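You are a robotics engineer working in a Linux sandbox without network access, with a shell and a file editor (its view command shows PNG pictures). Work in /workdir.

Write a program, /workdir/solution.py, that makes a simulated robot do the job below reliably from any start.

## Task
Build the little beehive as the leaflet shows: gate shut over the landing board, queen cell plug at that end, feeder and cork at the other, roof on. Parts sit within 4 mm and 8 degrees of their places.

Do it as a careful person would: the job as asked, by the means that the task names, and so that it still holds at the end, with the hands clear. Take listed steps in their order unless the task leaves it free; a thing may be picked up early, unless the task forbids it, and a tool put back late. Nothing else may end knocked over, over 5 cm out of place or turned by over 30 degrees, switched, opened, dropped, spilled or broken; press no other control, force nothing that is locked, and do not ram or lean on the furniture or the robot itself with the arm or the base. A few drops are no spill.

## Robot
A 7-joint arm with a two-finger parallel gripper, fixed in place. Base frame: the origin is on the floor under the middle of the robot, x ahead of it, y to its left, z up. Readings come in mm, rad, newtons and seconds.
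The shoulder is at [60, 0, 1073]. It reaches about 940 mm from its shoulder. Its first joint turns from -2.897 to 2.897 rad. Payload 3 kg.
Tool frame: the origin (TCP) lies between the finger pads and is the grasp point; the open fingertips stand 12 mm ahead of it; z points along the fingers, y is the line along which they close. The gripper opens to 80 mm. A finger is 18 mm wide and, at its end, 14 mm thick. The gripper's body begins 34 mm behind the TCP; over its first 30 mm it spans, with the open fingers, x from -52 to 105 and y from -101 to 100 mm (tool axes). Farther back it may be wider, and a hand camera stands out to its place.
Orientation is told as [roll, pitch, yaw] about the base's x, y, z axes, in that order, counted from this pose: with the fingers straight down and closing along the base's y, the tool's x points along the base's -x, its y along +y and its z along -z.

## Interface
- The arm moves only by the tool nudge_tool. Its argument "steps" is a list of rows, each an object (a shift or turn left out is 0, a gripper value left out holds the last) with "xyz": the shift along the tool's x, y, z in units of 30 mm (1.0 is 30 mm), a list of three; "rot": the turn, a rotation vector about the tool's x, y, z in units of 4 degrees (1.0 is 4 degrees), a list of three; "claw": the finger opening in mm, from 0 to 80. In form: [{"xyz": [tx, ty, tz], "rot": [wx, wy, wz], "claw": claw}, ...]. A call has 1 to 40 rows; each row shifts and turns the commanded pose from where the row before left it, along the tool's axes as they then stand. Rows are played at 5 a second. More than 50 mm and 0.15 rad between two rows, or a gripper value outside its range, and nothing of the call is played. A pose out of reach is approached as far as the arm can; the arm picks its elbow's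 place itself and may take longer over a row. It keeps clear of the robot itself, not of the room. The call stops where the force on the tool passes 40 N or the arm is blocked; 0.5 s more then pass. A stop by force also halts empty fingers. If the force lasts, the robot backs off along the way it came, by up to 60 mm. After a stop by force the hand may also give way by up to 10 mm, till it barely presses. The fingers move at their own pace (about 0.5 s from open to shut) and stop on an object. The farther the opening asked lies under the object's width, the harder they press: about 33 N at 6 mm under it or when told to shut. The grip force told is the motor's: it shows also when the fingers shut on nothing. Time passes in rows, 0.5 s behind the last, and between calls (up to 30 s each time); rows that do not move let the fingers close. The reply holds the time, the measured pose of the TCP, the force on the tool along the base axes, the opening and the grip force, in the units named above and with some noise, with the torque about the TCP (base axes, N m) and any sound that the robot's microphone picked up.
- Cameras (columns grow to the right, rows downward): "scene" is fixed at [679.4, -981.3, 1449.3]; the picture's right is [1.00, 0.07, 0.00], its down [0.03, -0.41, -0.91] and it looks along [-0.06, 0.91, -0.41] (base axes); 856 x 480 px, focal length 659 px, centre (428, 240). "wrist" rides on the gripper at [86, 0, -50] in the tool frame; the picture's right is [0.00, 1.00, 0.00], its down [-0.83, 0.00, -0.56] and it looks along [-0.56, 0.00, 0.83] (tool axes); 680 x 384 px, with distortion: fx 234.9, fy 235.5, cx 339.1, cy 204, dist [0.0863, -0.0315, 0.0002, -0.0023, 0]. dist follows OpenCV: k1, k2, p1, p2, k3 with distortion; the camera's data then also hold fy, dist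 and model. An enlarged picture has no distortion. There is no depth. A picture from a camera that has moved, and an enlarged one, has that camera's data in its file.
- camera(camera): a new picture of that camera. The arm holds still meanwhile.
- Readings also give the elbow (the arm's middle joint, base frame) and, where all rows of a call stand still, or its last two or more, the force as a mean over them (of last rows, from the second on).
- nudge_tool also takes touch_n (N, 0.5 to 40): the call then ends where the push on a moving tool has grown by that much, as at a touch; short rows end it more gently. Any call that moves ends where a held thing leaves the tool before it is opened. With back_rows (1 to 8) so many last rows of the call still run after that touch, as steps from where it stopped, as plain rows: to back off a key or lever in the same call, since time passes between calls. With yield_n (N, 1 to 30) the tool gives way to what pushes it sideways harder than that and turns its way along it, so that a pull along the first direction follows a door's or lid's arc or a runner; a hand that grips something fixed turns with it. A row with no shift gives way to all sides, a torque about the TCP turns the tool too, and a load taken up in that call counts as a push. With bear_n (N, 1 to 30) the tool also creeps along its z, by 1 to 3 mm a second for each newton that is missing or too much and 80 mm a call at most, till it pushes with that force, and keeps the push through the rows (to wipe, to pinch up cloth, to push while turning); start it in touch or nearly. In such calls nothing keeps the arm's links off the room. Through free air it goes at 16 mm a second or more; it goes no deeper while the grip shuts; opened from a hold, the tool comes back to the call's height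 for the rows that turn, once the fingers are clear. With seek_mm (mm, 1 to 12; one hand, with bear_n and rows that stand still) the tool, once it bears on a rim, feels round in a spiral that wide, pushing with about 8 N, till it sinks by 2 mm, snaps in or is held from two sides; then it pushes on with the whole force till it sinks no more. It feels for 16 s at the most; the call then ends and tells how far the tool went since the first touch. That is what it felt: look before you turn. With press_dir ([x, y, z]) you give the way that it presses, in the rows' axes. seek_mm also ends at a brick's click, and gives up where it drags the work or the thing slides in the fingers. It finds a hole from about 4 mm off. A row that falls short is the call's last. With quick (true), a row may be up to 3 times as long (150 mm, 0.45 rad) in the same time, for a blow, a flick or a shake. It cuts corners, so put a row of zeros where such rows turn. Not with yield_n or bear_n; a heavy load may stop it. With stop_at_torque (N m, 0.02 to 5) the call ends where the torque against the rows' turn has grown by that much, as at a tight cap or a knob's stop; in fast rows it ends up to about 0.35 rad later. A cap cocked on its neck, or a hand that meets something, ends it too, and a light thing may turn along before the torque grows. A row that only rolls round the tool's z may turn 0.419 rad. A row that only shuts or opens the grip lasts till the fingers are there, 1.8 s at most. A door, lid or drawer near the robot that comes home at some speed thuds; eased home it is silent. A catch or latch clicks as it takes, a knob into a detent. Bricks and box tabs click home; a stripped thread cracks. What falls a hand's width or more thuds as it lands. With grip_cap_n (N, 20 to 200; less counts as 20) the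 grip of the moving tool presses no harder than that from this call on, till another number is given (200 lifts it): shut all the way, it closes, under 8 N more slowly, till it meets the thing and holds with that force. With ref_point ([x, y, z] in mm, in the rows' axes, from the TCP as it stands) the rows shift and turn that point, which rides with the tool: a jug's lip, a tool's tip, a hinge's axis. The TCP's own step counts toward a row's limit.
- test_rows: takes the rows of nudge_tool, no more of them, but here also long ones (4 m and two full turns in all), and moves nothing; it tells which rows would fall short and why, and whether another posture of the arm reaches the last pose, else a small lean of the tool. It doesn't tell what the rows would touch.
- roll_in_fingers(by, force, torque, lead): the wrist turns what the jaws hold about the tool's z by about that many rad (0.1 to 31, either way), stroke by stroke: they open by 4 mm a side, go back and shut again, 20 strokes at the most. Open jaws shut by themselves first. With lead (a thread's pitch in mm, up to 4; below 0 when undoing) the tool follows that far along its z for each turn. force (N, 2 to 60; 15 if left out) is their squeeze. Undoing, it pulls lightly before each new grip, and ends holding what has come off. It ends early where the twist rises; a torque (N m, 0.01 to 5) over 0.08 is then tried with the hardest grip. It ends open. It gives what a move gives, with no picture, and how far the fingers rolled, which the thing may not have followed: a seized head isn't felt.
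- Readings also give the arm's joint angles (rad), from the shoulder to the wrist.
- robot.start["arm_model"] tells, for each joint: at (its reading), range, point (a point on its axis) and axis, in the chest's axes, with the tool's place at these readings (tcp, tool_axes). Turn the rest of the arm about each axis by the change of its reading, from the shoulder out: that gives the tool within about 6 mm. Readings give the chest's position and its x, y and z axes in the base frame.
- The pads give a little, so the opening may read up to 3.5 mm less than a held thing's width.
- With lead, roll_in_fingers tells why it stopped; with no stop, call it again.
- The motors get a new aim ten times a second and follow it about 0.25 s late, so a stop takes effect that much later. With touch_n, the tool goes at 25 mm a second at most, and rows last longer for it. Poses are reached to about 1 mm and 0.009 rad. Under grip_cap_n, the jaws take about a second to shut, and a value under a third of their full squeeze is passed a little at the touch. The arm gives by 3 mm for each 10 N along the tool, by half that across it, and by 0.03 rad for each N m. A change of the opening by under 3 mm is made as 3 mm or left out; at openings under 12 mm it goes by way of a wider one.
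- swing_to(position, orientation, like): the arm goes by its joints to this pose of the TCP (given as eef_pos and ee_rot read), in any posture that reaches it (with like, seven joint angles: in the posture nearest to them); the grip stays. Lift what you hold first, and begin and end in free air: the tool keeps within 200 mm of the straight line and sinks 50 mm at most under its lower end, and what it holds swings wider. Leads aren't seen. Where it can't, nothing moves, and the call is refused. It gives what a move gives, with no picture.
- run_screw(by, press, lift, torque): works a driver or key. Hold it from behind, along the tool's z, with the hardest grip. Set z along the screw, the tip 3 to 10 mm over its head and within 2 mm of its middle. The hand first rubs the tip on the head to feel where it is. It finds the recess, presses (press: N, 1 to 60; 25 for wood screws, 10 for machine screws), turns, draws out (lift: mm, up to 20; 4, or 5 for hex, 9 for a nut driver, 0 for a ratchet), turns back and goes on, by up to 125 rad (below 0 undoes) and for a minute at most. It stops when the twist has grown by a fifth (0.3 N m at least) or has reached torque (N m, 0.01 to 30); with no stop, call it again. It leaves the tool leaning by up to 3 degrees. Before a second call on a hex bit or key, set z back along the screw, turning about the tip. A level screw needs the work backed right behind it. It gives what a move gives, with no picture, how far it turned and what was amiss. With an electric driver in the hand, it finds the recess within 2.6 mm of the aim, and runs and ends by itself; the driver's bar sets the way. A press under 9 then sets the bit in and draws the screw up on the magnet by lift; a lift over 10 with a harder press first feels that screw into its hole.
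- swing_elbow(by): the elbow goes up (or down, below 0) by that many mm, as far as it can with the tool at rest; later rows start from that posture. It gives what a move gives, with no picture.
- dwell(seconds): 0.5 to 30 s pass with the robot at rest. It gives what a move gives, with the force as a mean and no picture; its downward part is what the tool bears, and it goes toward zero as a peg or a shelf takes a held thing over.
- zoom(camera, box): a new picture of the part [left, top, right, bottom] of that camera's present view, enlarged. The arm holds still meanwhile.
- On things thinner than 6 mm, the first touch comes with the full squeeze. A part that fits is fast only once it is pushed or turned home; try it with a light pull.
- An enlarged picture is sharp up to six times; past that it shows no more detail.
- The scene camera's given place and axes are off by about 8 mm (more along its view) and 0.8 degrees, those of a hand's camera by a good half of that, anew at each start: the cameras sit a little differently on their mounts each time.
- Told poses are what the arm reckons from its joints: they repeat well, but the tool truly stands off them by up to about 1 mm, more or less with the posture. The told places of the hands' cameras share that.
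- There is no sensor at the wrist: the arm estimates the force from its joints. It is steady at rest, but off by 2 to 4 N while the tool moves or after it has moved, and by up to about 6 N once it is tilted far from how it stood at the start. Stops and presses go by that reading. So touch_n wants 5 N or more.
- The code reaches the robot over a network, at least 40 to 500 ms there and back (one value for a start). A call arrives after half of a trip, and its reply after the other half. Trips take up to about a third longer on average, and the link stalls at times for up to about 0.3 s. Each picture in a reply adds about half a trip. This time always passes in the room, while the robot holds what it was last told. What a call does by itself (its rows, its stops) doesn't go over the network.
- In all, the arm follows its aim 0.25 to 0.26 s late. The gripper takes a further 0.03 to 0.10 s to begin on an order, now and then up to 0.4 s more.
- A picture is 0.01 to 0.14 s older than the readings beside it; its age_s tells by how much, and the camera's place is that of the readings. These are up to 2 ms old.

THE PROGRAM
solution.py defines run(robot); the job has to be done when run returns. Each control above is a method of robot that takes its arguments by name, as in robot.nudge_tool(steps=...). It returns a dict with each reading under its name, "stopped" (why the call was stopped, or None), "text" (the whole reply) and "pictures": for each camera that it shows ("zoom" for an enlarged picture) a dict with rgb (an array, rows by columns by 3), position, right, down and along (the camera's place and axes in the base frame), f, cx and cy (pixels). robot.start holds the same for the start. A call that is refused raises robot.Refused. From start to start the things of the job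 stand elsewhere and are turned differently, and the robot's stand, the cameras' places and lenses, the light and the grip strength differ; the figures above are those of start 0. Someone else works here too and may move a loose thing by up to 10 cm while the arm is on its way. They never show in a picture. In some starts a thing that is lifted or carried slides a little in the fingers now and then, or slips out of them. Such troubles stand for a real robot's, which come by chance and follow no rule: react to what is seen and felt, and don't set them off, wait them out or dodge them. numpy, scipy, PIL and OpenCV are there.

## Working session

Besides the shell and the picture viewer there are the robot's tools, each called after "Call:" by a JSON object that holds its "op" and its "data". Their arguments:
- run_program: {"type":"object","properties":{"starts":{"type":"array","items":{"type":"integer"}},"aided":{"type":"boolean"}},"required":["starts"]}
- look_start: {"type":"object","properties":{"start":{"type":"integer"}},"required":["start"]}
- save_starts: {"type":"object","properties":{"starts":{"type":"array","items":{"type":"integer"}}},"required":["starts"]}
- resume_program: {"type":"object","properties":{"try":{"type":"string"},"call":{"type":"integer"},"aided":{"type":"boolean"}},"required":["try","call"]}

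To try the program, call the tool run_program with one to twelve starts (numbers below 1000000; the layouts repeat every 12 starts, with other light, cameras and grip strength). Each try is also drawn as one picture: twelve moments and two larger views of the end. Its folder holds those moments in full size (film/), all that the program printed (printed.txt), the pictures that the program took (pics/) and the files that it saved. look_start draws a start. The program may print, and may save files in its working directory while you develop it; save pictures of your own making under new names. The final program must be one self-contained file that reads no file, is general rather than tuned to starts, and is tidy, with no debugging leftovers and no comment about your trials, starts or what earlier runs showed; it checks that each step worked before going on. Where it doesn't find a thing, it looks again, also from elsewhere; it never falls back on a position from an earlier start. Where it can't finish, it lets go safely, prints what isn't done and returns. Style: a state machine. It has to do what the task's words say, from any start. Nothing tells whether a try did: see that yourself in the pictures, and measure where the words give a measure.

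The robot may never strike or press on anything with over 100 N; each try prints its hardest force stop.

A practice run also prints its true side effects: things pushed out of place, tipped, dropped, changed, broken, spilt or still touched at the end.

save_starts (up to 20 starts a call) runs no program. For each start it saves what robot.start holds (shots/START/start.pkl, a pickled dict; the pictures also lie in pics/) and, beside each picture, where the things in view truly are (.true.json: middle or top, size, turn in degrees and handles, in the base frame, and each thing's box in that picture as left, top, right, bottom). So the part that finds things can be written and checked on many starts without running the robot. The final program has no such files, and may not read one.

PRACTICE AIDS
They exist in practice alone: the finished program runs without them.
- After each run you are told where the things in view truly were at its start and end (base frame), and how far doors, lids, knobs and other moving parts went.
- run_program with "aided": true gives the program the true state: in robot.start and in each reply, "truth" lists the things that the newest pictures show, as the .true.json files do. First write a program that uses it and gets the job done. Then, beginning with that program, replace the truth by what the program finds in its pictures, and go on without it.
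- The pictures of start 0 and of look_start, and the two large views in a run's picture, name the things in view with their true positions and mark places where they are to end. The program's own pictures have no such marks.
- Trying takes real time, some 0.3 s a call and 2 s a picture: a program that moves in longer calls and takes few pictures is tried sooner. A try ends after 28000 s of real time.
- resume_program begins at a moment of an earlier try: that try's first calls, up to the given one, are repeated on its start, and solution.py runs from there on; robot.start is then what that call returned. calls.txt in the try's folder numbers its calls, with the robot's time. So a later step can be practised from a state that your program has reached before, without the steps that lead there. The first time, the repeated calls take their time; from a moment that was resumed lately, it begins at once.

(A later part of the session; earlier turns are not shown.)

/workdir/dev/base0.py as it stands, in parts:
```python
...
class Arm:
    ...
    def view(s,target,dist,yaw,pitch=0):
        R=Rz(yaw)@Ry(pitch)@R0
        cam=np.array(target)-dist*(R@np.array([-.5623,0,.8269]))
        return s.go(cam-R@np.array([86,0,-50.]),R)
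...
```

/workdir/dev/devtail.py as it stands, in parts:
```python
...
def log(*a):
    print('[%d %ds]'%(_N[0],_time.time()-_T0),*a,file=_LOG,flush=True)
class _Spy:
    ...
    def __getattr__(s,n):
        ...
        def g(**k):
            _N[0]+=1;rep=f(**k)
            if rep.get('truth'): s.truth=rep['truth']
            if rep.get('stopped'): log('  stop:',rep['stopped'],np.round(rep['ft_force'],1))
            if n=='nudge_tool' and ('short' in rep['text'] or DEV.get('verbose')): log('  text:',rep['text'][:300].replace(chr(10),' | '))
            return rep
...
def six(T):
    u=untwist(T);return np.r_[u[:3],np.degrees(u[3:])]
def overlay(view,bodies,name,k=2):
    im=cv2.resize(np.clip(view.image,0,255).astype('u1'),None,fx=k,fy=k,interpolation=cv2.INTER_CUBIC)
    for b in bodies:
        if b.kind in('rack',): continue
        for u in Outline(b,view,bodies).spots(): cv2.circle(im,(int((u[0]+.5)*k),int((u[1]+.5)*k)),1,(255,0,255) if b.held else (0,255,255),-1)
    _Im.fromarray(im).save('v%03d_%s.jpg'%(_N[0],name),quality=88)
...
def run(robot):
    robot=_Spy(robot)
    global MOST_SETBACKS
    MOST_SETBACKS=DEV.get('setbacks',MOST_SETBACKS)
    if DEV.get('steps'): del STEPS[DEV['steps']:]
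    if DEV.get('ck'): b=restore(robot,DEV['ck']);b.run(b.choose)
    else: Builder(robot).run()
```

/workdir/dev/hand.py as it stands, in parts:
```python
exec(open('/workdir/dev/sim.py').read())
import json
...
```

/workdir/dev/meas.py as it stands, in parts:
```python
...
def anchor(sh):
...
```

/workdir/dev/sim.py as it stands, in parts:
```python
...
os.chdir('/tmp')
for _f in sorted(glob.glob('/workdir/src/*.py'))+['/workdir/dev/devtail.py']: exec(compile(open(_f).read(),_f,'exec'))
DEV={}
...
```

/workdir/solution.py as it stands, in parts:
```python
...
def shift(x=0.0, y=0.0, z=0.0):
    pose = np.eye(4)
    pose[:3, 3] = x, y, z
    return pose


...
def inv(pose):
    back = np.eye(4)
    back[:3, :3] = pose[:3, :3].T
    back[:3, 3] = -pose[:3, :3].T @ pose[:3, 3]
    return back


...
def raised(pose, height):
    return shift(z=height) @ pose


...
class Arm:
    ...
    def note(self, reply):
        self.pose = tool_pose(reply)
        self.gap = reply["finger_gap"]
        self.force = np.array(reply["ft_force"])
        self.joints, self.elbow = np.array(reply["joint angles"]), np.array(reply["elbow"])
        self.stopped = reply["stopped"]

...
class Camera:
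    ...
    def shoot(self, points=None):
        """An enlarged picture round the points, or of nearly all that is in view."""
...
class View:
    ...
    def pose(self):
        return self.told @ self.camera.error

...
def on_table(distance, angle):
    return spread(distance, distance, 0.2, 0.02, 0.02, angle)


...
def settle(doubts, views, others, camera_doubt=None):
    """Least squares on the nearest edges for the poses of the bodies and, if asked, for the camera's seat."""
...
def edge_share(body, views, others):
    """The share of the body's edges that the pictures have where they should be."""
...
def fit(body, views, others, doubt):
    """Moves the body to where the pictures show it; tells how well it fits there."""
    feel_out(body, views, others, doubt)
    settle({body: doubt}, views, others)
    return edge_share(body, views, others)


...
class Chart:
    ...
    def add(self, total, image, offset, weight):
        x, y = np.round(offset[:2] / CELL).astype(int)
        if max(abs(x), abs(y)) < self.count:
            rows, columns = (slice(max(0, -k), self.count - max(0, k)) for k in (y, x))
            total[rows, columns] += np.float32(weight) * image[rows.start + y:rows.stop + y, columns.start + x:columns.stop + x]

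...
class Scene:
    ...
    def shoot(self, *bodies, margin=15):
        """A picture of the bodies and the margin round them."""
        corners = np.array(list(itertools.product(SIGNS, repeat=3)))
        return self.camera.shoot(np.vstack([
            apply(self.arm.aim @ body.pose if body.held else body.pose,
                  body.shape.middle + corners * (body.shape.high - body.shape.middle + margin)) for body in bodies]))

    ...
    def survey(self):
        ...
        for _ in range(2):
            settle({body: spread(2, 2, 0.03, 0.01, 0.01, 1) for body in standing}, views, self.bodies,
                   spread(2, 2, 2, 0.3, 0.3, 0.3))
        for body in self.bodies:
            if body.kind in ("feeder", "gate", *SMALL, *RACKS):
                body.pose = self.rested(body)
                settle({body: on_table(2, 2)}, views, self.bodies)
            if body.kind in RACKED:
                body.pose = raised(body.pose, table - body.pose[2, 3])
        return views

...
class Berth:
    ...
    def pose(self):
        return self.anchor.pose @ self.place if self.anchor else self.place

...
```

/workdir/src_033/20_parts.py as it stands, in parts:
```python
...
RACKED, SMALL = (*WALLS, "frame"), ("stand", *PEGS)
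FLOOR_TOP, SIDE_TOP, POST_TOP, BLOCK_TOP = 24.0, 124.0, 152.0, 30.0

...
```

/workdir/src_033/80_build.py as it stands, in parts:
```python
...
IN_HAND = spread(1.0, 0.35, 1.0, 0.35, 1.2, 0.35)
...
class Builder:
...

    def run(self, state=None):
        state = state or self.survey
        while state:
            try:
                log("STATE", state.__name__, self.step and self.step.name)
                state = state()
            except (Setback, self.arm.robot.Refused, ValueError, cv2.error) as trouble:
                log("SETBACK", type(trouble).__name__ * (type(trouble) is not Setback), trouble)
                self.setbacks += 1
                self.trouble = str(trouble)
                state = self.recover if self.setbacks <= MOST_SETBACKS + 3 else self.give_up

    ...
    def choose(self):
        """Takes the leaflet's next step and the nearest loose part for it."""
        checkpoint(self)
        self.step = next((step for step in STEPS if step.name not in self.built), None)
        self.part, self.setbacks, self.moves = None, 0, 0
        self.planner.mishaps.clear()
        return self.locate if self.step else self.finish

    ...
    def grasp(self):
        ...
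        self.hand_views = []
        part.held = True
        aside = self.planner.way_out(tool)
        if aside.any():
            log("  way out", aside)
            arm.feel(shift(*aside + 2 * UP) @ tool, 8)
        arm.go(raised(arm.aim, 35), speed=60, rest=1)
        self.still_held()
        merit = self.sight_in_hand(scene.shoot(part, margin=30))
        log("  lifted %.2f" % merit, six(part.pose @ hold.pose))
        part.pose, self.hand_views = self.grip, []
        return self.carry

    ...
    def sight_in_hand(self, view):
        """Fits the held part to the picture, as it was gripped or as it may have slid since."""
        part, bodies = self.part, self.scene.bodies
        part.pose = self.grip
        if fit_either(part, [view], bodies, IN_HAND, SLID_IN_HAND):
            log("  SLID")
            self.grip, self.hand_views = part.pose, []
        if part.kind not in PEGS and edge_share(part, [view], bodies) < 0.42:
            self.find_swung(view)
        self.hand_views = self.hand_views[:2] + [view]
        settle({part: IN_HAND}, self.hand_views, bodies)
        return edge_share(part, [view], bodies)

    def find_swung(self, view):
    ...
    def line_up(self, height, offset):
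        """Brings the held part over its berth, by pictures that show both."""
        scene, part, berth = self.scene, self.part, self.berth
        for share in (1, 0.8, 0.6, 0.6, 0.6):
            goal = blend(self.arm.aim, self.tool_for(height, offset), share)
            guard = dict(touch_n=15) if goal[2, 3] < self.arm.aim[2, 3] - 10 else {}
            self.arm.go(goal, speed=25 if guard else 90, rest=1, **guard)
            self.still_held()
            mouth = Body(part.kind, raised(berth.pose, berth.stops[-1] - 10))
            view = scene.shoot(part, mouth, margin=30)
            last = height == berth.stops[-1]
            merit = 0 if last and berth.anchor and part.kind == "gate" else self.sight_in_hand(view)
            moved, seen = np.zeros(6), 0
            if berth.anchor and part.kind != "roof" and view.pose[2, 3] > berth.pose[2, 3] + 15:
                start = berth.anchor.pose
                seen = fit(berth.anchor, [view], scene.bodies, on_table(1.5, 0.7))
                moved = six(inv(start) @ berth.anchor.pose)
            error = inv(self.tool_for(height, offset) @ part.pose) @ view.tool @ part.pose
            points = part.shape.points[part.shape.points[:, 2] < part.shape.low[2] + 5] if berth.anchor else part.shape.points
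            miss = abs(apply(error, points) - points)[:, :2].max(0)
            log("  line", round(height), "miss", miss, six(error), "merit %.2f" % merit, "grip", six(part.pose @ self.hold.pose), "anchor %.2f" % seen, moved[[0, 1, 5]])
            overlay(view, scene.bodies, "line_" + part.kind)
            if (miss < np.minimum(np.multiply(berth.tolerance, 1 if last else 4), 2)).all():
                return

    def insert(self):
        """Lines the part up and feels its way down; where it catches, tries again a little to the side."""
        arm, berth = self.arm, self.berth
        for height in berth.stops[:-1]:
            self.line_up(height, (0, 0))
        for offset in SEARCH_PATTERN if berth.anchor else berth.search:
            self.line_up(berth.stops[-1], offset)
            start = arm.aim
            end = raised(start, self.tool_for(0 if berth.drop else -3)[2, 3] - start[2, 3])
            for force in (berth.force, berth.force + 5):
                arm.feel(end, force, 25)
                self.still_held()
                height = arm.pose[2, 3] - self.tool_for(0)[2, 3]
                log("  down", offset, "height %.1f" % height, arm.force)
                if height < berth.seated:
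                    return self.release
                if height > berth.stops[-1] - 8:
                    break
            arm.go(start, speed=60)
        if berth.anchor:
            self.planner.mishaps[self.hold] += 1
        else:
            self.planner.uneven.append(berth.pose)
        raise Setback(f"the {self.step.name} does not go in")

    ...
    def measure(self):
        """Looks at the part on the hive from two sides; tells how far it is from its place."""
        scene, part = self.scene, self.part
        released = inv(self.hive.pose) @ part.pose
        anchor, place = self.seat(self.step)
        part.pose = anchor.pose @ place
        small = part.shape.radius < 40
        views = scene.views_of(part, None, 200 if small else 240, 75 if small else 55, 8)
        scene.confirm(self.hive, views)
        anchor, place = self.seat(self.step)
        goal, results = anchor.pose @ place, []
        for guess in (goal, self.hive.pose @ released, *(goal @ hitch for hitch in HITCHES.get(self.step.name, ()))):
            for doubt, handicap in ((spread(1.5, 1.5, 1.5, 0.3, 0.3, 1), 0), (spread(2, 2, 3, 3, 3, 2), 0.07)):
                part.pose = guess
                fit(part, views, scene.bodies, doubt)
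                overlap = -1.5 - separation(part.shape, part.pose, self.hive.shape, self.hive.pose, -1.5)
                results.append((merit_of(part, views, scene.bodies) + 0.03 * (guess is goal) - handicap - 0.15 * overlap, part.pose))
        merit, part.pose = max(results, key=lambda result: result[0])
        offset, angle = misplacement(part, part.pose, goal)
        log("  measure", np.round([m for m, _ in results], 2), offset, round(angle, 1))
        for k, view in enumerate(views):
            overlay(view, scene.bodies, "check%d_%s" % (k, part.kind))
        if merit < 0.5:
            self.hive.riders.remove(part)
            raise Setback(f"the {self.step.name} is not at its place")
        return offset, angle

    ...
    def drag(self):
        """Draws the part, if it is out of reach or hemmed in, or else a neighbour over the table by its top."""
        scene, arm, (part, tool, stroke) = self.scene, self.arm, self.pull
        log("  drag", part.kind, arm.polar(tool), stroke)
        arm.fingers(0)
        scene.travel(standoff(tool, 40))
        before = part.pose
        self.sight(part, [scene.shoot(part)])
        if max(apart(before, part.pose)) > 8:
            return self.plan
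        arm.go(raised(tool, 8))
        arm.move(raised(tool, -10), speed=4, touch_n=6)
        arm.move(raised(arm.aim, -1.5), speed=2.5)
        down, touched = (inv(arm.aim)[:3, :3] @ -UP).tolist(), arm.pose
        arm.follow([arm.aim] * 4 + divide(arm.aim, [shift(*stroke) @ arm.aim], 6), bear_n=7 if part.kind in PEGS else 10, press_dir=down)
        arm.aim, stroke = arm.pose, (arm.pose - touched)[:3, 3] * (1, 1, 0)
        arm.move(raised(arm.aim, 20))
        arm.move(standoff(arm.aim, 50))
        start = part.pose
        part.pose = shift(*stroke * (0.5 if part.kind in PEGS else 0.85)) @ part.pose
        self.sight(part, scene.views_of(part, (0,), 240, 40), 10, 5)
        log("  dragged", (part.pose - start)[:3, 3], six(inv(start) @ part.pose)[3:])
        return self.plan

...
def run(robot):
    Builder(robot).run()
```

```bash
cd /workdir; cat src/50_search.py
```

```text
# ---------------------------------------------------------------- searching the table

CELL, LAYER = 2.5, 6.0

# Tones of upward faces relative to the table's (redness, yellowness, brightness) and how much they vary.
PAINTS = {
    "table": ((0.0, 0.0, -0.1), (0.08, 0.12, 0.35)),
    "pine": ((-0.10, -0.01, 0.44), (0.05, 0.07, 0.25)),
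    "oak": ((0.01, 0.14, 0.26), (0.05, 0.08, 0.2)),
    "teak": ((0.08, 0.04, -0.21), (0.08, 0.1, 0.3)),
    "cork": ((0.0, 0.04, 0.46), (0.05, 0.07, 0.3)),
    "amber": ((-0.03, 0.98, 0.17), (0.1, 0.4, 0.6)),
    "cell": ((0.03, 0.28, 0.23), (0.07, 0.14, 0.35)),
    "metal": ((-0.22, -0.29, 0.45), (0.09, 0.11, 0.7)),
    "green": ((-0.66, -0.17, 0.02), (0.17, 0.15, 0.6)),
    "blue": ((-0.66, -0.68, 0.07), (0.17, 0.17, 0.6)),
    "red": ((0.56, -0.14, -0.32), (0.2, 0.15, 0.6)),
    "rust": ((0.42, -0.08, -0.3), (0.2, 0.15, 0.6)),
    "yellow": ((-0.06, 0.72, 0.25), (0.1, 0.25, 0.6)),
    "wax": ((-0.1, 0.45, 0.3), (0.1, 0.2, 0.5)),
}


def tone(rgb):
    """Redness and yellowness, largely free of shading, and brightness."""
    red, green, blue = np.moveaxis(np.log(np.maximum(rgb, 0) + 4), -1, 0)
    light = (red + green + blue) / 3
    return np.stack([red - green + 0.15 * light, green - blue + 0.15 * light, light], -1)


def likeness(tones, paint):
    middle, width = np.float32(PAINTS[paint])
    return np.exp(-0.5 * (((tones - middle) / width) ** 2).sum(-1))


def paint_share(body, views, others):
    """How much of the body's skin has the right colour in the pictures."""
    found = []
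    for view in views:
        pose = body.pose_in(view)
        points, normals = apply(pose, body.shape.skin), body.shape.normals @ pose[:3, :3].T
        seen = (unit(view.pose[:3, 3] - points) * normals).sum(1) > 0.25
        seen[seen] = view.shows(points[seen], {body, *others})
        if seen.any():
            tones = tone(view.sample(view.project(points[seen])[0][None])[0]) - view.camera.table_tone
            tones[:, 2] += 0.5 * (1 - normals[seen, 2])
            found += [likeness(tones[body.shape.paints[seen] == paint], paint) for paint in set(body.shape.paints)]
    return float(np.concatenate(found).mean()) if found else 0.0


@functools.lru_cache(None)
def stencil(kind, way):
    """What shows of a resting thing from straight above: its edges, its skin and the table round it."""
    shape, rest = SHAPES[kind], RESTS[kind][way]
    eye = apply(inv(rest), 5000 * UP)
    edges = shape.facing(eye) & ~shape.hides(shape.points, eye) & (abs(shape.tangents @ rest[2, :3]) < 0.95)
    skin = (shape.normals @ rest[2, :3] > 0.4) & ~shape.hides(shape.skin, eye)
    picks = []
    for shown, points, count in ((edges, shape.points, 56), (skin, shape.skin, 32)):
        shown = np.flatnonzero(shown & (apply(rest, points)[:, 2] < POST_TOP + 5))
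        picks.append(np.random.default_rng(0).permutation(shown)[:count])
    centre = shift(*-apply(rest, shape.middle)[:2]) @ rest
    low, high = apply(centre, shape.points).min(0)[:2] - 9, apply(centre, shape.points).max(0)[:2] + 9
    ring = [(*low + (high - low) * np.array(share) / 4, 0) for share in itertools.product(range(5), repeat=2)
            if {0, 4} & set(share)]
    return (centre, apply(centre, shape.points[picks[0]]), shape.tangents[picks[0]] @ rest[:3, :3].T,
            np.vstack([apply(centre, shape.skin[picks[1]]), ring]), [*shape.paints[picks[1]], *["table"] * len(ring)])


class Chart:
    """What several views show on level planes over a square of the table, but for the known bodies."""

    def __init__(self, views, known, middle, half, table):
        self.views, self.table = views, table
        self.masks = [cv2.erode(view.mask(known), np.ones((5, 5))) for view in views]
        self.corner, self.count = np.array(middle[:2]) - half, int(2 * half / CELL)
        self.maps = {}

    def warp(self, view, image, height):
        plane = inv(view.pose) @ shift(*self.corner, self.table + height)
        lens = np.array([[view.focal, 0, view.centre[0]], [0, view.focal, view.centre[1]], [0, 0, 1]])
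        matrix = lens @ (plane[:3, [0, 1, 3]] * (CELL, CELL, 1))
        return cv2.warpPerspective(image, matrix, (self.count, self.count), flags=cv2.INTER_LINEAR | cv2.WARP_INVERSE_MAP)

    def mean(self, level, draw):
        """The mean over the views of what draw makes of each."""
        masks = [self.warp(view, mask, level * LAYER) == 255 for view, mask in zip(self.views, self.masks)]
        count = np.sum(masks, axis=0, dtype=np.float32) + 0.7
        return sum(draw(view) * mask for view, mask in zip(self.views, masks)) / count

    def painted(self, level, paint):
        if (level, paint) not in self.maps:
            self.maps[level, paint] = self.mean(
                level, lambda view: np.float32(self.warp(view, view.painted(paint), level * LAYER)) / 255)
        return self.maps[level, paint]

    def edges(self, level):
        """The strength of edges, as two maps for the cosine and the sine of twice their normal's heading."""
        def draw(view):
            flat = self.warp(view, view.tones, level * LAYER)
            dx, dy = (cv2.Sobel(flat, -1, *order, scale=0.125) for order in ((1, 0), (0, 1)))
            xx, yy, xy = (cv2.transform(a * b, np.ones((1, 3))) for a, b in ((dx, dx), (dy, dy), (dx, dy)))
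            return np.array([xx - yy, 2 * xy]) / (xx + yy + 0.05 ** 2)

        if (level, "edges") not in self.maps:
            self.maps[level, "edges"] = [cv2.GaussianBlur(part, (0, 0), 0.8) for part in self.mean(level, draw)]
        return self.maps[level, "edges"]

    def add(self, total, image, offset, weight):
        x, y = np.round(offset[:2] / CELL).astype(int)
        if max(abs(x), abs(y)) < self.count:
            rows, columns = (slice(max(0, -k), self.count - max(0, k)) for k in (y, x))
            total[rows, columns] += np.float32(weight) * image[rows.start + y:rows.stop + y, columns.start + x:columns.stop + x]

    def candidates(self, kind, way, count):
        """The likeliest poses of a thing that rests in this way."""
        centre, edges, tangents, skin, paints = stencil(kind, way)
        best, best_yaw = np.full((2, self.count, self.count), -9, np.float32)
        steps = int(np.clip(np.linalg.norm(edges[:, :2], axis=1).max() * 0.8, 24, 90))
        for yaw in np.arange(steps) * 360 / steps:
            total = np.zeros_like(best)
            for point, tangent in zip(apply(turn("z", yaw), edges), tangents):
                double = np.radians(2 * (heading(tangent) + yaw + 90))
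                for image, weight in zip(self.edges(round(point[2] / LAYER)), (np.cos(double), np.sin(double))):
                    self.add(total, image, point, weight / len(edges))
            for point, paint in zip(apply(turn("z", yaw), skin), paints):
                self.add(total, self.painted(round(point[2] / LAYER), paint), point, 1.2 / len(skin))
            best_yaw[total > best], best = yaw, np.maximum(best, total)
        for _ in range(count):
            y, x = np.unravel_index(best.argmax(), best.shape)
            yield shift(*self.corner + np.array([x, y]) * CELL, self.table) @ turn("z", best_yaw[y, x]) @ centre
            cv2.circle(best, (int(x), int(y)), 5 if kind in SMALL else 8, -9, -1)


class Clues:
    """What one view shows of a shape's paints and of edges, and how far off the known bodies are in it."""

    def __init__(self, view, shape, others, near):
        self.view, self.eye, picks = view, view.pose[:3, 3], np.random.default_rng(0).permutation
        skin = picks(len(shape.skin))[:80]
        edges = np.r_[picks(np.flatnonzero(~shape.limb))[:50], picks(np.flatnonzero(shape.limb))[:100]]
        self.limb, grain = shape.limb[edges], view.focal / np.linalg.norm(self.eye - near)
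        self.points = np.vstack([shape.skin[skin], shape.points[edges], shape.points[edges] + shape.tangents[edges]]) - shape.middle
        self.normals = np.vstack([shape.normals[skin], shape.first[edges], shape.second[edges]])
        self.parts = np.cumsum([len(skin), len(edges)])
        paints, self.layers = np.unique(shape.paints[skin], return_inverse=True)
        tones = view.tones - np.float32(view.camera.table_tone)
        self.paints = np.array([cv2.GaussianBlur(
            (np.maximum(likeness(tones, paint), likeness(tones + np.float32(0.6 * UP), paint)) - 0.3)
            * (view.mask([body for body in others if paint in body.shape.paints]) > 0), (0, 0), 1.5) for paint in paints])
        slopes = cv2.Sobel(view.tones, -1, 1, 0, scale=0.125) + 1j * cv2.Sobel(view.tones, -1, 0, 1, scale=0.125)
        edges = (slopes ** 2).sum(2) / ((abs(slopes) ** 2).sum(2) + 0.04 ** 2)
        self.edges = cv2.GaussianBlur(edges.real, (0, 0), 2) + 1j * cv2.GaussianBlur(edges.imag, (0, 0), 2)
        known = np.vstack([apply(body.pose, body.shape.cloud) for body in others])
        pixels, inside = view.project(known)
        self.depth = np.full(view.image.shape[:2], 999, np.float32)
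        np.minimum.at(self.depth, tuple(pixels[inside].astype(int).T[::-1]), np.linalg.norm(known[inside] - self.eye, axis=1))
        self.depth = np.where(view.mask(others), 999, cv2.erode(self.depth, np.ones([int(9 * grain)] * 2))) * (view.mask([]) > 0)

    def worth(self, middles, turns):
        """How well the view bears out each of many poses, given by the middle and the transposed rotation."""
        spots = middles[:, None] + self.points @ turns
        pixels, inside = self.view.project(spots)
        x, y = np.moveaxis(pixels * inside[..., None], -1, 0).astype(int)
        seen = inside & (np.linalg.norm(spots - self.eye, axis=2) < self.depth[y, x])
        facing = np.maximum((turns @ unit(self.eye - middles)[..., None])[..., 0] @ self.normals.T, 0)
        skin, edge, ahead = np.split(np.arange(len(self.points)), self.parts)
        along = unit(pixels[:, ahead] - pixels[:, edge]) @ (1, -1j)
        edges = -(self.edges[y[:, edge], x[:, edge]] * along ** 2).real - 0.1
        first, second = facing[:, edge] > 0, facing[:, ahead] > 0
        edges *= seen[:, edge] * np.where(self.limb, 3 * (first != second), first | second)
        return (3 * (self.paints[self.layers, y[:, skin], x[:, skin]] * seen[:, skin] * facing[:, skin]).mean(1)
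                + edges.sum(1) / 25)


def tumbles(shape, views, others, low, high, count=10):
    """The poses, tilted in any way and with the middle between the corners, that the views bear out best."""
    random, clues = np.random.default_rng(0), [Clues(view, shape, others, (low + high) / 2) for view in views]

    def worth(middles, turns):
        turns = turns.inv().as_matrix()
        sunk = np.maximum(low[2] - middles[:, 2] - (turns[..., 2] @ clues[0].points.T).min(1), 0)
        return np.mean([clue.worth(middles, turns) for clue in clues], axis=0) - sunk / 100

    middles, turns = random.uniform(low, high, (12000, 3)), Rotation.random(12000, random)
    best = np.argsort(-worth(middles, turns))
    for width, keep in zip(np.geomspace(1, 0.08, 24), np.geomspace(250, 30, 24).astype(int)):
        picks = np.repeat(best[:keep], 16)
        steps = random.normal(size=(len(picks), 6)) * width * spread(*[shape.radius / 6] * 3, 20, 20, 20)
        steps[::16] = 0
        middles, turns = middles[picks] + steps[:, :3], Rotation.from_rotvec(steps[:, 3:]) * turns[picks]
        scores = worth(middles, turns)
        best = scores.reshape(-1, 16).argmax(1) + 16 * np.arange(keep)
        best = best[np.argsort(-scores[best])]
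    poses = []
    for pose in (twist(np.r_[middles[k], turns[k].as_rotvec()]) for k in best):
        if all(max(apart(pose, other)) > 10 for other in poses):
            poses.append(pose)
    return [pose @ shift(*-shape.middle) for pose in poses[:count]]


def merit_of(body, views, others):
    """How well edges and colours bear the body's pose out: about 1 if they do, under 0.5 if not."""
    others = [other for other in {*others, *body.riders} if other is not body]
    shown = max([view.shows(apply(body.pose_in(view), body.shape.points), others).sum() for view in views] + [0])
    enough = min(0.35 * len(body.shape.points), 120)
    paint = paint_share(body, views, others)
    vivid = min(1, paint / 0.3) if body.kind == "plug" else 1
    return (edge_share(body, views, others) + 0.5 * paint) * min(1, shown / enough) * vivid


def best_views(body, views, others, count):
    """The views that show most of the body."""
    points = apply(body.pose, body.shape.points[::5])
    worth = [view.shows(points, others).mean() * view.focal / np.linalg.norm(view.pose[:3, 3] - body.middle)
             for view in views]
    return [views[k] for k in np.argsort(worth)[::-1][:count] if worth[k] > 0.1 * max(worth)]


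def guesses(kind, chart, others, count, fallen):
    """Poses worth trying: in the holders that the thing belongs in, and wherever the chart suggests."""
    for other in others:
        if other.kind == "block" and kind in PEGS:
            yield from (other.pose @ shift(30 * side, 0, BLOCK_TOP) for side in SIGNS)
        if {other.kind, kind} == {"gate", "stand"} and other.pose[2, 2] > 0.9:
            yield from (levelled(other.pose) @ turn("z", yaw) for yaw in (0, 180))
        for slot, yaw in itertools.product(RACKS.get(kind, {}).get(other.kind, ()), (0, 180)):
            yield levelled(other.pose) @ turn("z", yaw) @ shift(y=-slot)
    for way in range(len(RESTS[kind]) if fallen else USUAL_RESTS.get(kind, 1)):
        for pose in chart.candidates(kind, way, count + (5 if kind in ("hive", "leaflet", *SMALL) else 2)):
            yield pose
            if kind in ("gate", *PEGS):
                middle = shift(*apply(pose, SHAPES[kind].middle))
                yield middle @ turn("z", 180) @ inv(middle) @ pose


def search(model, chart, others, count=1, fallen=False):
    """The things like the model that fit the chart's views best, each with its merit."""
    kind, tried = model.kind, []
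    for pose in guesses(kind, chart, others, count, fallen):
        body = model.twin(pose)
        views = best_views(body, chart.views, others, 4)
        if not views:
            continue
        fit(body, views, others, spread(4, 4, 1.5, *[LEANS.get(kind, 0.1)] * 2, 4))
        rise = apply(body.pose, body.shape.points)[:, 2].min() - apply(pose, body.shape.points)[:, 2].min()
        gaps = {other: separation(body.shape, body.pose, other.shape, other.pose, 12) for other in others}
        if all(gap > -4 for other, gap in gaps.items() if other.kind != "block" or kind not in PEGS):
            on_easel = any(gap < 12 for other, gap in gaps.items() if other.kind == "easel" and kind == "gate")
            tried.append((merit_of(body, views, others) - 0.06 * max(0, abs(rise) - 2.5) - 0.35 * on_easel, body))
    found = []
    for merit, body in sorted(tried, key=lambda pair: -pair[0]):
        if all(np.linalg.norm(body.middle - other.middle) > 40 for _, other in found):
            found.append((merit, body))
    return found[:count]


def uncovered(body, others):
    """The share of the body that has nothing over it."""
    points, sky = apply(body.pose, body.shape.points[::5]), body.middle + 2000 * UP
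    return 1 - np.any([other.shape.hides(apply(inv(other.pose), points), apply(inv(other.pose), sky)) for other in others], 0).mean()


def search_fallen(model, views, others, low, high):
    """Ways in which a thing like the model may lie, lean or hang between the corners, each with its merit."""
    found = []
    for pose in tumbles(model.shape, views, others, low, high):
        body = model.twin(pose)
        for doubt in (4, 2):
            fit(body, views, others, spread(*[doubt] * 6))
        if body.kind in PEGS:
            body.pose = body.pose @ turn("z", heading(body.pose[2]) - 90)
        if body.kind == "blue" and body.pose[2, 2] < 0:
            body.pose = body.pose @ shift(z=body.shape.high[2]) @ turn("x", 180)
        gap = apply(body.pose, body.shape.points)[:, 2].min() - low[2]
        for other in others:
            gap = separation(body.shape, body.pose, other.shape, other.pose, gap)
        found.append((merit_of(body, views, others) - 0.05 * np.clip(abs(gap) - 2.5, 0, 8), body))
    return found


def face_rails(wall, views, others):
    """Turns the entrance wall's model round if the rails show on its plain face."""
    spots = np.array([(22 * a, -5.6, z) for a in SIGNS for z in (30, 37, 44, 51)])
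    yellow = []
    for side in SIGNS:
        points, found = apply(wall.pose, spots * (1, side, 1)), [0.35]
        plain = Body("blue", wall.pose)
        for view in views:
            seen = view.shows(points, [plain, *(body for body in others if body is not wall)])
            if seen.any():
                tones = tone(view.sample(view.project(points[seen])[0][None])[0]) - view.camera.table_tone
                found += list(tones[:, 1])
        yellow.append(np.mean(found))
    if yellow[0] > yellow[1]:
        wall.pose = wall.pose @ turn("z", 180)
```

```bash
cd /workdir; cat > /tmp/e1.py <<'EOF'
import sys; sys.path.insert(0,'/workdir/dev'); from ed import sub
sub('10_', "first | second)\n\n\n\ndef separation", "first | second)\n\n\ndef separation")
sub('80_', """        merit = self.sight_in_hand(scene.shoot(part, margin=30))
        log("  lifted %.2f" % merit, six(part.pose @ hold.pose))
""", """        self.sight_in_hand(scene.shoot(part, margin=30))
""")
sub('80_', """        settle({part: IN_HAND}, self.hand_views, bodies)
        return edge_share(part, [view], bodies)
""", """        settle({part: IN_HAND}, self.hand_views, bodies)
        log("  in hand %.2f" % edge_share(part, [view], bodies), six(part.pose @ self.hold.pose))
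""")
sub('80_', """            merit = 0 if last and berth.anchor and part.kind == "gate" else self.sight_in_hand(view)
            moved, seen = np.zeros(6), 0
            if berth.anchor and part.kind != "roof" and view.pose[2, 3] > berth.pose[2, 3] + 15:
                start = berth.anchor.pose
                seen = fit(berth.anchor, [view], scene.bodies, on_table(1.5, 0.7))
                moved = six(inv(start) @ berth.anchor.pose)
""", """            if not (last and berth.anchor and part.kind == "gate"):
                self.sight_in_hand(view)
            if berth.anchor and part.kind != "roof" and view.pose[2, 3] > berth.pose[2, 3] + 15:
                fit(berth.anchor, [view], scene.bodies, on_table(1.5, 0.7))
                log("  anchor %.2f" % edge_share(berth.anchor, [view], scene.bodies), six(berth.anchor.pose)[[0, 1, 5]])
""")
sub('80_', """six(error), "merit %.2f" % merit, "grip", six(part.pose @ self.hold.pose), "anchor %.2f" % seen, moved[[0, 1, 5]])""", "six(error))")
sub('80_', """        for k, view in enumerate(views):
            overlay(view, scene.bodies, "check%d_%s" % (k, part.kind))
""", """        overlay(views[0], scene.bodies, "check0_" + part.kind)
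        overlay(views[-1], scene.bodies, "check1_" + part.kind)
""")
sub('80_', """        start = part.pose
        part.pose = shift(*stroke * (0.5""", """        part.pose = shift(*stroke * (0.5""")
sub('80_', """log("  dragged", (part.pose - start)[:3, 3], six(inv(start) @ part.pose)[3:])""", """log("  dragged", (part.pose - before)[:3, 3], six(inv(before) @ part.pose)[3:])""")
sub('80_', """    def run(self, state=None):
        state = state or self.survey
""", """    def run(self):
        state = self.survey
""")
sub('60_', """                body.pose = raised(body.pose, table - body.pose[2, 3])
        return views""", """                body.pose = raised(body.pose, table - body.pose[2, 3])""")
sub('30_', """        self.force = np.array(reply["ft_force"])
""", "")
import re
for f in ('src/80_build.py',):
    s=open(f).read(); s=s.replace('arm.force','FORCE[0]'); open(f,'w').write(s)
s=open('dev/devtail.py').read()
s=s.replace("_N=[0]\n","_N=[0];FORCE=[0]\n").replace("            if rep.get('truth')","            if 'ft_force' in rep: FORCE[0]=np.array(rep['ft_force'])\n            if rep.get('truth')")
s=s.replace("b.run(b.choose)","b.survey=b.choose;b.run()")
open('dev/devtail.py','w').write(s)
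EOF
python3 /tmp/e1.py
cat > mkfinal <<'EOF'
#!/usr/bin/env python3
# src/*.py without the dev calls -> solution.py (or the path given)
import ast, glob, re, sys, py_compile, collections
src = "\n\n\n".join(open(f).read().strip("\n") for f in sorted(glob.glob("/workdir/src/*.py"))) + "\n"
lines, drop = src.split("\n"), set()
for node in ast.walk(ast.parse(src)):
    if isinstance(node, ast.Expr) and isinstance(node.value, ast.Call) and getattr(node.value.func, "id", "") in ("log", "overlay", "checkpoint"):
        drop |= set(range(node.lineno - 1, node.end_lineno))
out = "\n".join(l for k, l in enumerate(lines) if k not in drop)
out = re.sub(r"\n{4,}", "\n\n\n", out)
out = re.sub(r"\n+(# -{20,} .*)\n", r"\n\n\n\1\n", out)
path = sys.argv[1] if len(sys.argv) > 1 else "/workdir/solution.py"
open(path, "w").write(out)
py_compile.compile(path, doraise=True)
tree = ast.parse(out)
# checks: undefined names, unused names, unused locals
import builtins
top = set(dir(builtins))
for n in ast.walk(tree):
    if isinstance(n, (ast.FunctionDef, ast.ClassDef)): top.add(n.name)
    elif isinstance(n, ast.alias): top.add((n.asname or n.name).split(".")[0])
    elif isinstance(n, ast.Name) and isinstance(n.ctx, ast.Store): top.add(n.id)
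    elif isinstance(n, ast.arg): top.add(n.arg)
    elif isinstance(n, ast.ExceptHandler) and n.name: top.add(n.name)
loads = collections.Counter([n.id for n in ast.walk(tree) if isinstance(n, ast.Name) and isinstance(n.ctx, ast.Load)] + [n.attr for n in ast.walk(tree) if isinstance(n, ast.Attribute) and isinstance(n.ctx, ast.Load)])
print("undefined:", {n.id for n in ast.walk(tree) if isinstance(n, ast.Name) and n.id not in top})
print("unused defs:", [n.name for n in ast.walk(tree) if isinstance(n, (ast.FunctionDef, ast.ClassDef)) and not loads[n.name] and not n.name.startswith("__")])
print("unused attrs:", {n.attr for n in ast.walk(tree) if isinstance(n, ast.Attribute) and isinstance(n.ctx, ast.Store) and not loads[n.attr]})
print("unused globals:", {n.id for s in tree.body if isinstance(s, ast.Assign) for n in ast.walk(s) if isinstance(n, ast.Name) and isinstance(n.ctx, ast.Store) and not loads[n.id]})
for f in ast.walk(tree):
    if isinstance(f, ast.FunctionDef):
        used = {n.id for n in ast.walk(f) if isinstance(n, ast.Name) and isinstance(n.ctx, ast.Load)}
        idle = ({n.id for n in ast.walk(f) if isinstance(n, ast.Name) and isinstance(n.ctx, ast.Store)} | {a.arg for a in f.args.args}) - used - {"_"}
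        if idle: print("unused in", f.name, idle)
ls = out.split("\n")
print(len(ls), "lines; longest", max(map(len, ls)), "; over 120:", sum(len(l) > 120 for l in ls))
EOF
chmod +x mkfinal; ./mkfinal /tmp/final.py; grep -n "six(" /tmp/final.py; awk 'length>120{print FNR": "length}' /tmp/final.py | tr '\n' ' '
```

```text
undefined: set()
unused defs: []
unused attrs: set()
unused globals: {'SIDE_TOP'}
2498 lines; longest 142 ; over 120: 58
317: 123 339: 125 432: 125 486: 125 490: 121 918: 122 948: 128 978: 132 985: 122 992: 126 993: 129 1096: 133 1314: 127 1369: 124 1383: 129 1419: 123 1481: 128 1492: 124 1498: 123 1577: 133 1634: 122 1636: 123 1641: 124 1644: 129 1656: 137 1777: 122 1789: 141 1800: 127 1804: 122 1827: 128 1835: 123 1844: 124 1859: 142 1862: 133 1871: 126 1932: 121 1940: 123 1946: 130 1953: 123 1967: 129 1970: 123 2018: 128 2023: 128 2024: 122 2038: 134 2103: 131 2132: 125 2148: 121 2259: 123 2264: 137 2268: 128 2287: 126 2342: 133 2359: 121 2404: 139 2406: 121 2407: 131 2428: 137 
```

```bash
cd /workdir; sed -i 's/^FLOOR_TOP, SIDE_TOP, POST_TOP, BLOCK_TOP = 24.0, 124.0, 152.0, 30.0/FLOOR_TOP, POST_TOP, BLOCK_TOP = 24.0, 152.0, 30.0/' src/20_parts.py; grep -n SIDE_TOP src/* dev/*.py | head -3; ./mkfinal /tmp/final0.py >/dev/null; for f in src/*.py; do awk -v f=${f:4:2} 'length>120 && $1 !~ /^log\(/ {print f":"FNR":"$0}' $f; done
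```

```text
20:87:    "cork": Shape(turned([(20.2, 0), (21, 10), (18, 14)]) + turned([(9.2, -8), (11, -5.5), (11, 0)]), "cork", spacing=1.5),
20:109:RESTS["gate"] += [laid("gate", "x", 100), laid("gate", "x", -90), np.eye(4), *(laid("gate", "x", 90, 57 * a) for a in SIGNS)]
30:64:                self.aim = min(divide(start, part, 0.25, 1), key=lambda pose: np.linalg.norm(pose[:3, 3] - self.pose[:3, 3]))
30:121:        """How far the arm is, in mm or degrees, from being stretched, from being cramped and from its last joint's stops."""
30:125:        cramp = min(length - CLOSEST_WRIST, bend + 18, 12 + 1.5 * max(bend, 0) - np.degrees(abs(np.arcsin(axis @ left))))
50:84:        return cv2.warpPerspective(image, matrix, (self.count, self.count), flags=cv2.INTER_LINEAR | cv2.WARP_INVERSE_MAP)
50:114:            total[rows, columns] += np.float32(weight) * image[rows.start + y:rows.stop + y, columns.start + x:columns.stop + x]
50:144:        self.points = np.vstack([shape.skin[skin], shape.points[edges], shape.points[edges] + shape.tangents[edges]]) - shape.middle
50:151:            * (view.mask([body for body in others if paint in body.shape.paints]) > 0), (0, 0), 1.5) for paint in paints])
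50:158:        np.minimum.at(self.depth, tuple(pixels[inside].astype(int).T[::-1]), np.linalg.norm(known[inside] - self.eye, axis=1))
50:159:        self.depth = np.where(view.mask(others), 999, cv2.erode(self.depth, np.ones([int(9 * grain)] * 2))) * (view.mask([]) > 0)
50:262:    return 1 - np.any([other.shape.hides(apply(inv(other.pose), points), apply(inv(other.pose), sky)) for other in others], 0).mean()
60:182:            self.arm.go(self.lifted(self.arm.aim, 300), *self.arm.arc(self.lifted(self.arm.aim, 300), pose), speed=240, rest=1)
60:237:            found += search_fallen(body, views, others, np.r_[middle[:2] - half, self.table], np.r_[middle[:2] + half, top])
60:251:                if merit > STILL_THERE and len(places) < 3 and all(np.linalg.norm(lead.middle - place) > 60 for place in places):
60:290:            chart = Chart(views, self.bodies, around.middle, 240, self.table) if around else self.chart(views, self.bodies)
60:353:            self.bodies += [body for merit, body in search(Body("leaflet"), self.chart(views, [hive]), [hive]) if merit > FOUND]
60:364:        feet = np.vstack([apply(body.pose, body.shape.points) for body in self.bodies if body.kind not in ("gate", "plug")])
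60:371:        self.camera.error = shift(z=(self.table - table) * 0.83) @ shift(y=(table - self.table) * 0.56) @ self.camera.error
70:66:        holds += [Hold(shift(z=80) @ turn("x", 90 * face) @ hold.pose, 8, 22, 8) for hold in pinches(point, 8, 22, tilt=side * lean)]
70:123:            tool = shift(x, y, max(z + 7, table + lowest_corner(lean)[1] + 1.5)) @ turn("z", yaw) @ turn("y", lean) @ DOWN
70:125:            between = (abs(local[:, 0]) < 9) & (local[:, 2] > -6) & (local[:, 2] < FINGERTIP - 2) & (abs(local[:, 1]) < 62)
70:130:            left, right = local[(local[:, 1] < low + 1) & (facing < -0.8)], local[(local[:, 1] > high - 1) & (facing > 0.8)]
70:133:                lever, shallow = np.linalg.norm((part.middle - tool[:3, 3])[:2]), max(left[:, 2].min(), right[:, 2].min(), 3) - 3
70:145:    "feeder": top_holds(83.8, 13, 20, 40, offsets=(0, -25, 25)) + tipping_holds() + corner_holds(99.4, 83.8, 20) + ear_holds(99.4, 19.4),
70:266:                    yield Berth(None, place, (30,), (3, 2), force=5, seated=9, search=[(0, y) for y in (0, 4, -4, 8, -8)])
70:278:            if self.even(place) and self.arm.polar(place)[1] < 790 and scene.room_for(part.shape, raised(place @ stance, 10), [part], 9) > 7:
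70:289:        for cost, hold, _ in self.direct(part, [(hold, 0) for hold in HOLDS[part.kind] if hold.approach is hold.pose], berths):
70:293:            stage.price = min([cost + self.pick_cost(part, stage.pose, hold) for hold, cost in onward.items()] + [np.inf])
70:316:        way = self.first_playable(part, self.direct(part, [pick for pick in picks if pick[0].approach is pick[0].pose], berths))
70:324:        for (hold, cost), lean in itertools.product(self.picks(part, odd_holds(part, scene.table)), (0, -25, 25, -45, 45)):
70:333:                 if 500 < np.hypot(*(spot - self.arm.shoulder)[:2]) < 750 and np.linalg.norm((spot - part.middle)[:2]) > 50]
70:348:            return min(self.scene.room_for(shape, pose, limit=0) for step in steps for shape, pose in self.scene.carried(shift(*step) @ tool))
70:351:        return offsets[0] if room(offsets[0]) > -2.5 else max(offsets, key=lambda offset: room(offset) - np.linalg.norm(offset) / 15)
70:360:        """The room round the part if it is shifted so; none if that is farther from the robot or towards the table's edge."""
70:421:                options.append((strain + abs(roll) / 400 + lean / 15 + ahead / 40 + 30 / np.linalg.norm(way), tool, way))
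70:429:        """Yields bodies to drag, each with a stroke: the part itself, to move or topple it, then neighbours in the way."""
70:435:            yield from ((part, stroke) for stroke in strokes if min(self.room_to_slide(part, stroke * k) for k in (0.4, 0.8)) > 0)
70:442:            strokes = [length * turn("z", yaw)[:3, 0] for length in (55, 30) for yaw in range(0, 360, 20)] if helps else []
70:456:        return any(self.place_cost(part, berth, hold) < np.inf for hold in HOLDS[part.kind] if hold.cost < 4 for berth in berths)
70:459:        """A grip on one of the hive's posts and the shortest free stroke after which the hive stands as suits; or None."""
80:28:    Step("gate", "gate", "entrance wall", shift(y=-8.65), dict(tolerance=(0.4, 1.2), drop=True, room=0.5, force=5, slant=-0.14),
80:33:    Step("feeder", "feeder", "walls", shift(0, 45, 38), dict(LOOSE, stops=(95, 8), drop=True, slant=0.08), shift(0, -11, 17.5)),
80:34:    Step("first cover", "cover", "walls", shift(0, -29.9, 116), dict(LOOSE, stops=(55, 8), drop=True), shift(0, 17, 4.5)),
80:48:    "second cover": [shift(0, y + 28 * side, 8) @ turn("x", -18 * side) @ shift(0, -28 * side, -8) for y, side in ((-4, 1), (3, -1))],
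80:115:            return Berth(anchor, raised(place, 4.5), (45, 24), (0.35, 0.35), drop=True, opening=6, room=1).turns(range(0, 360, 15))
80:145:                                 key=lambda pose: min(self.planner.pick_cost(self.part, pose, hold) for hold in HOLDS[kind]))
80:161:            self.shunt = None if planner.servable(part, berths) else planner.haul(lambda: planner.servable(part, berths))
80:281:        """Finds a held part that has swung far round between the fingers; it is a setback if its berth no longer suits."""
80:286:            if part.shape.distance(apply(inv(part.pose), [(x, 0, FINGERTIP - 2) for x in (-7, 7)] + [(0, 0, 0)])).min() < hold.width / 2:
80:291:        if len(found) > 1 and self.planner.place_cost(part, self.berth, Hold(inv(part.pose), hold.width, hold.width)) == np.inf:
80:311:            points = part.shape.points[part.shape.points[:, 2] < part.shape.low[2] + 5] if berth.anchor else part.shape.points
80:369:                results.append((merit_of(part, views, scene.bodies) + 0.03 * (guess is goal) - handicap - 0.15 * overlap, part.pose))
80:389:            return self.centre if abs(offset[0]) > max(2, *abs(offset[1:])) and self.part.kind != "cover" else self.shove
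80:435:        point, end = (apply(pose, [0, -11 if part.kind == "gate" else 0, part.shape.high[2]]) for pose in (part.pose, anchor.pose @ place))
80:437:        tools = [shift(*point + FINGERTIP * UP) @ turn("z", heading(self.hive.pose[:3, 0]) + yaw) @ DOWN for yaw in yaws]
80:438:        tool = min(tools, key=lambda pose: self.planner.strain(pose) - scene.room_for(hand_shape(0), raised(pose, -8), [part]) / 5)
80:461:        arm.follow([arm.aim] * 4 + divide(arm.aim, [shift(*stroke) @ arm.aim], 6), bear_n=7 if part.kind in PEGS else 10, press_dir=down)
```

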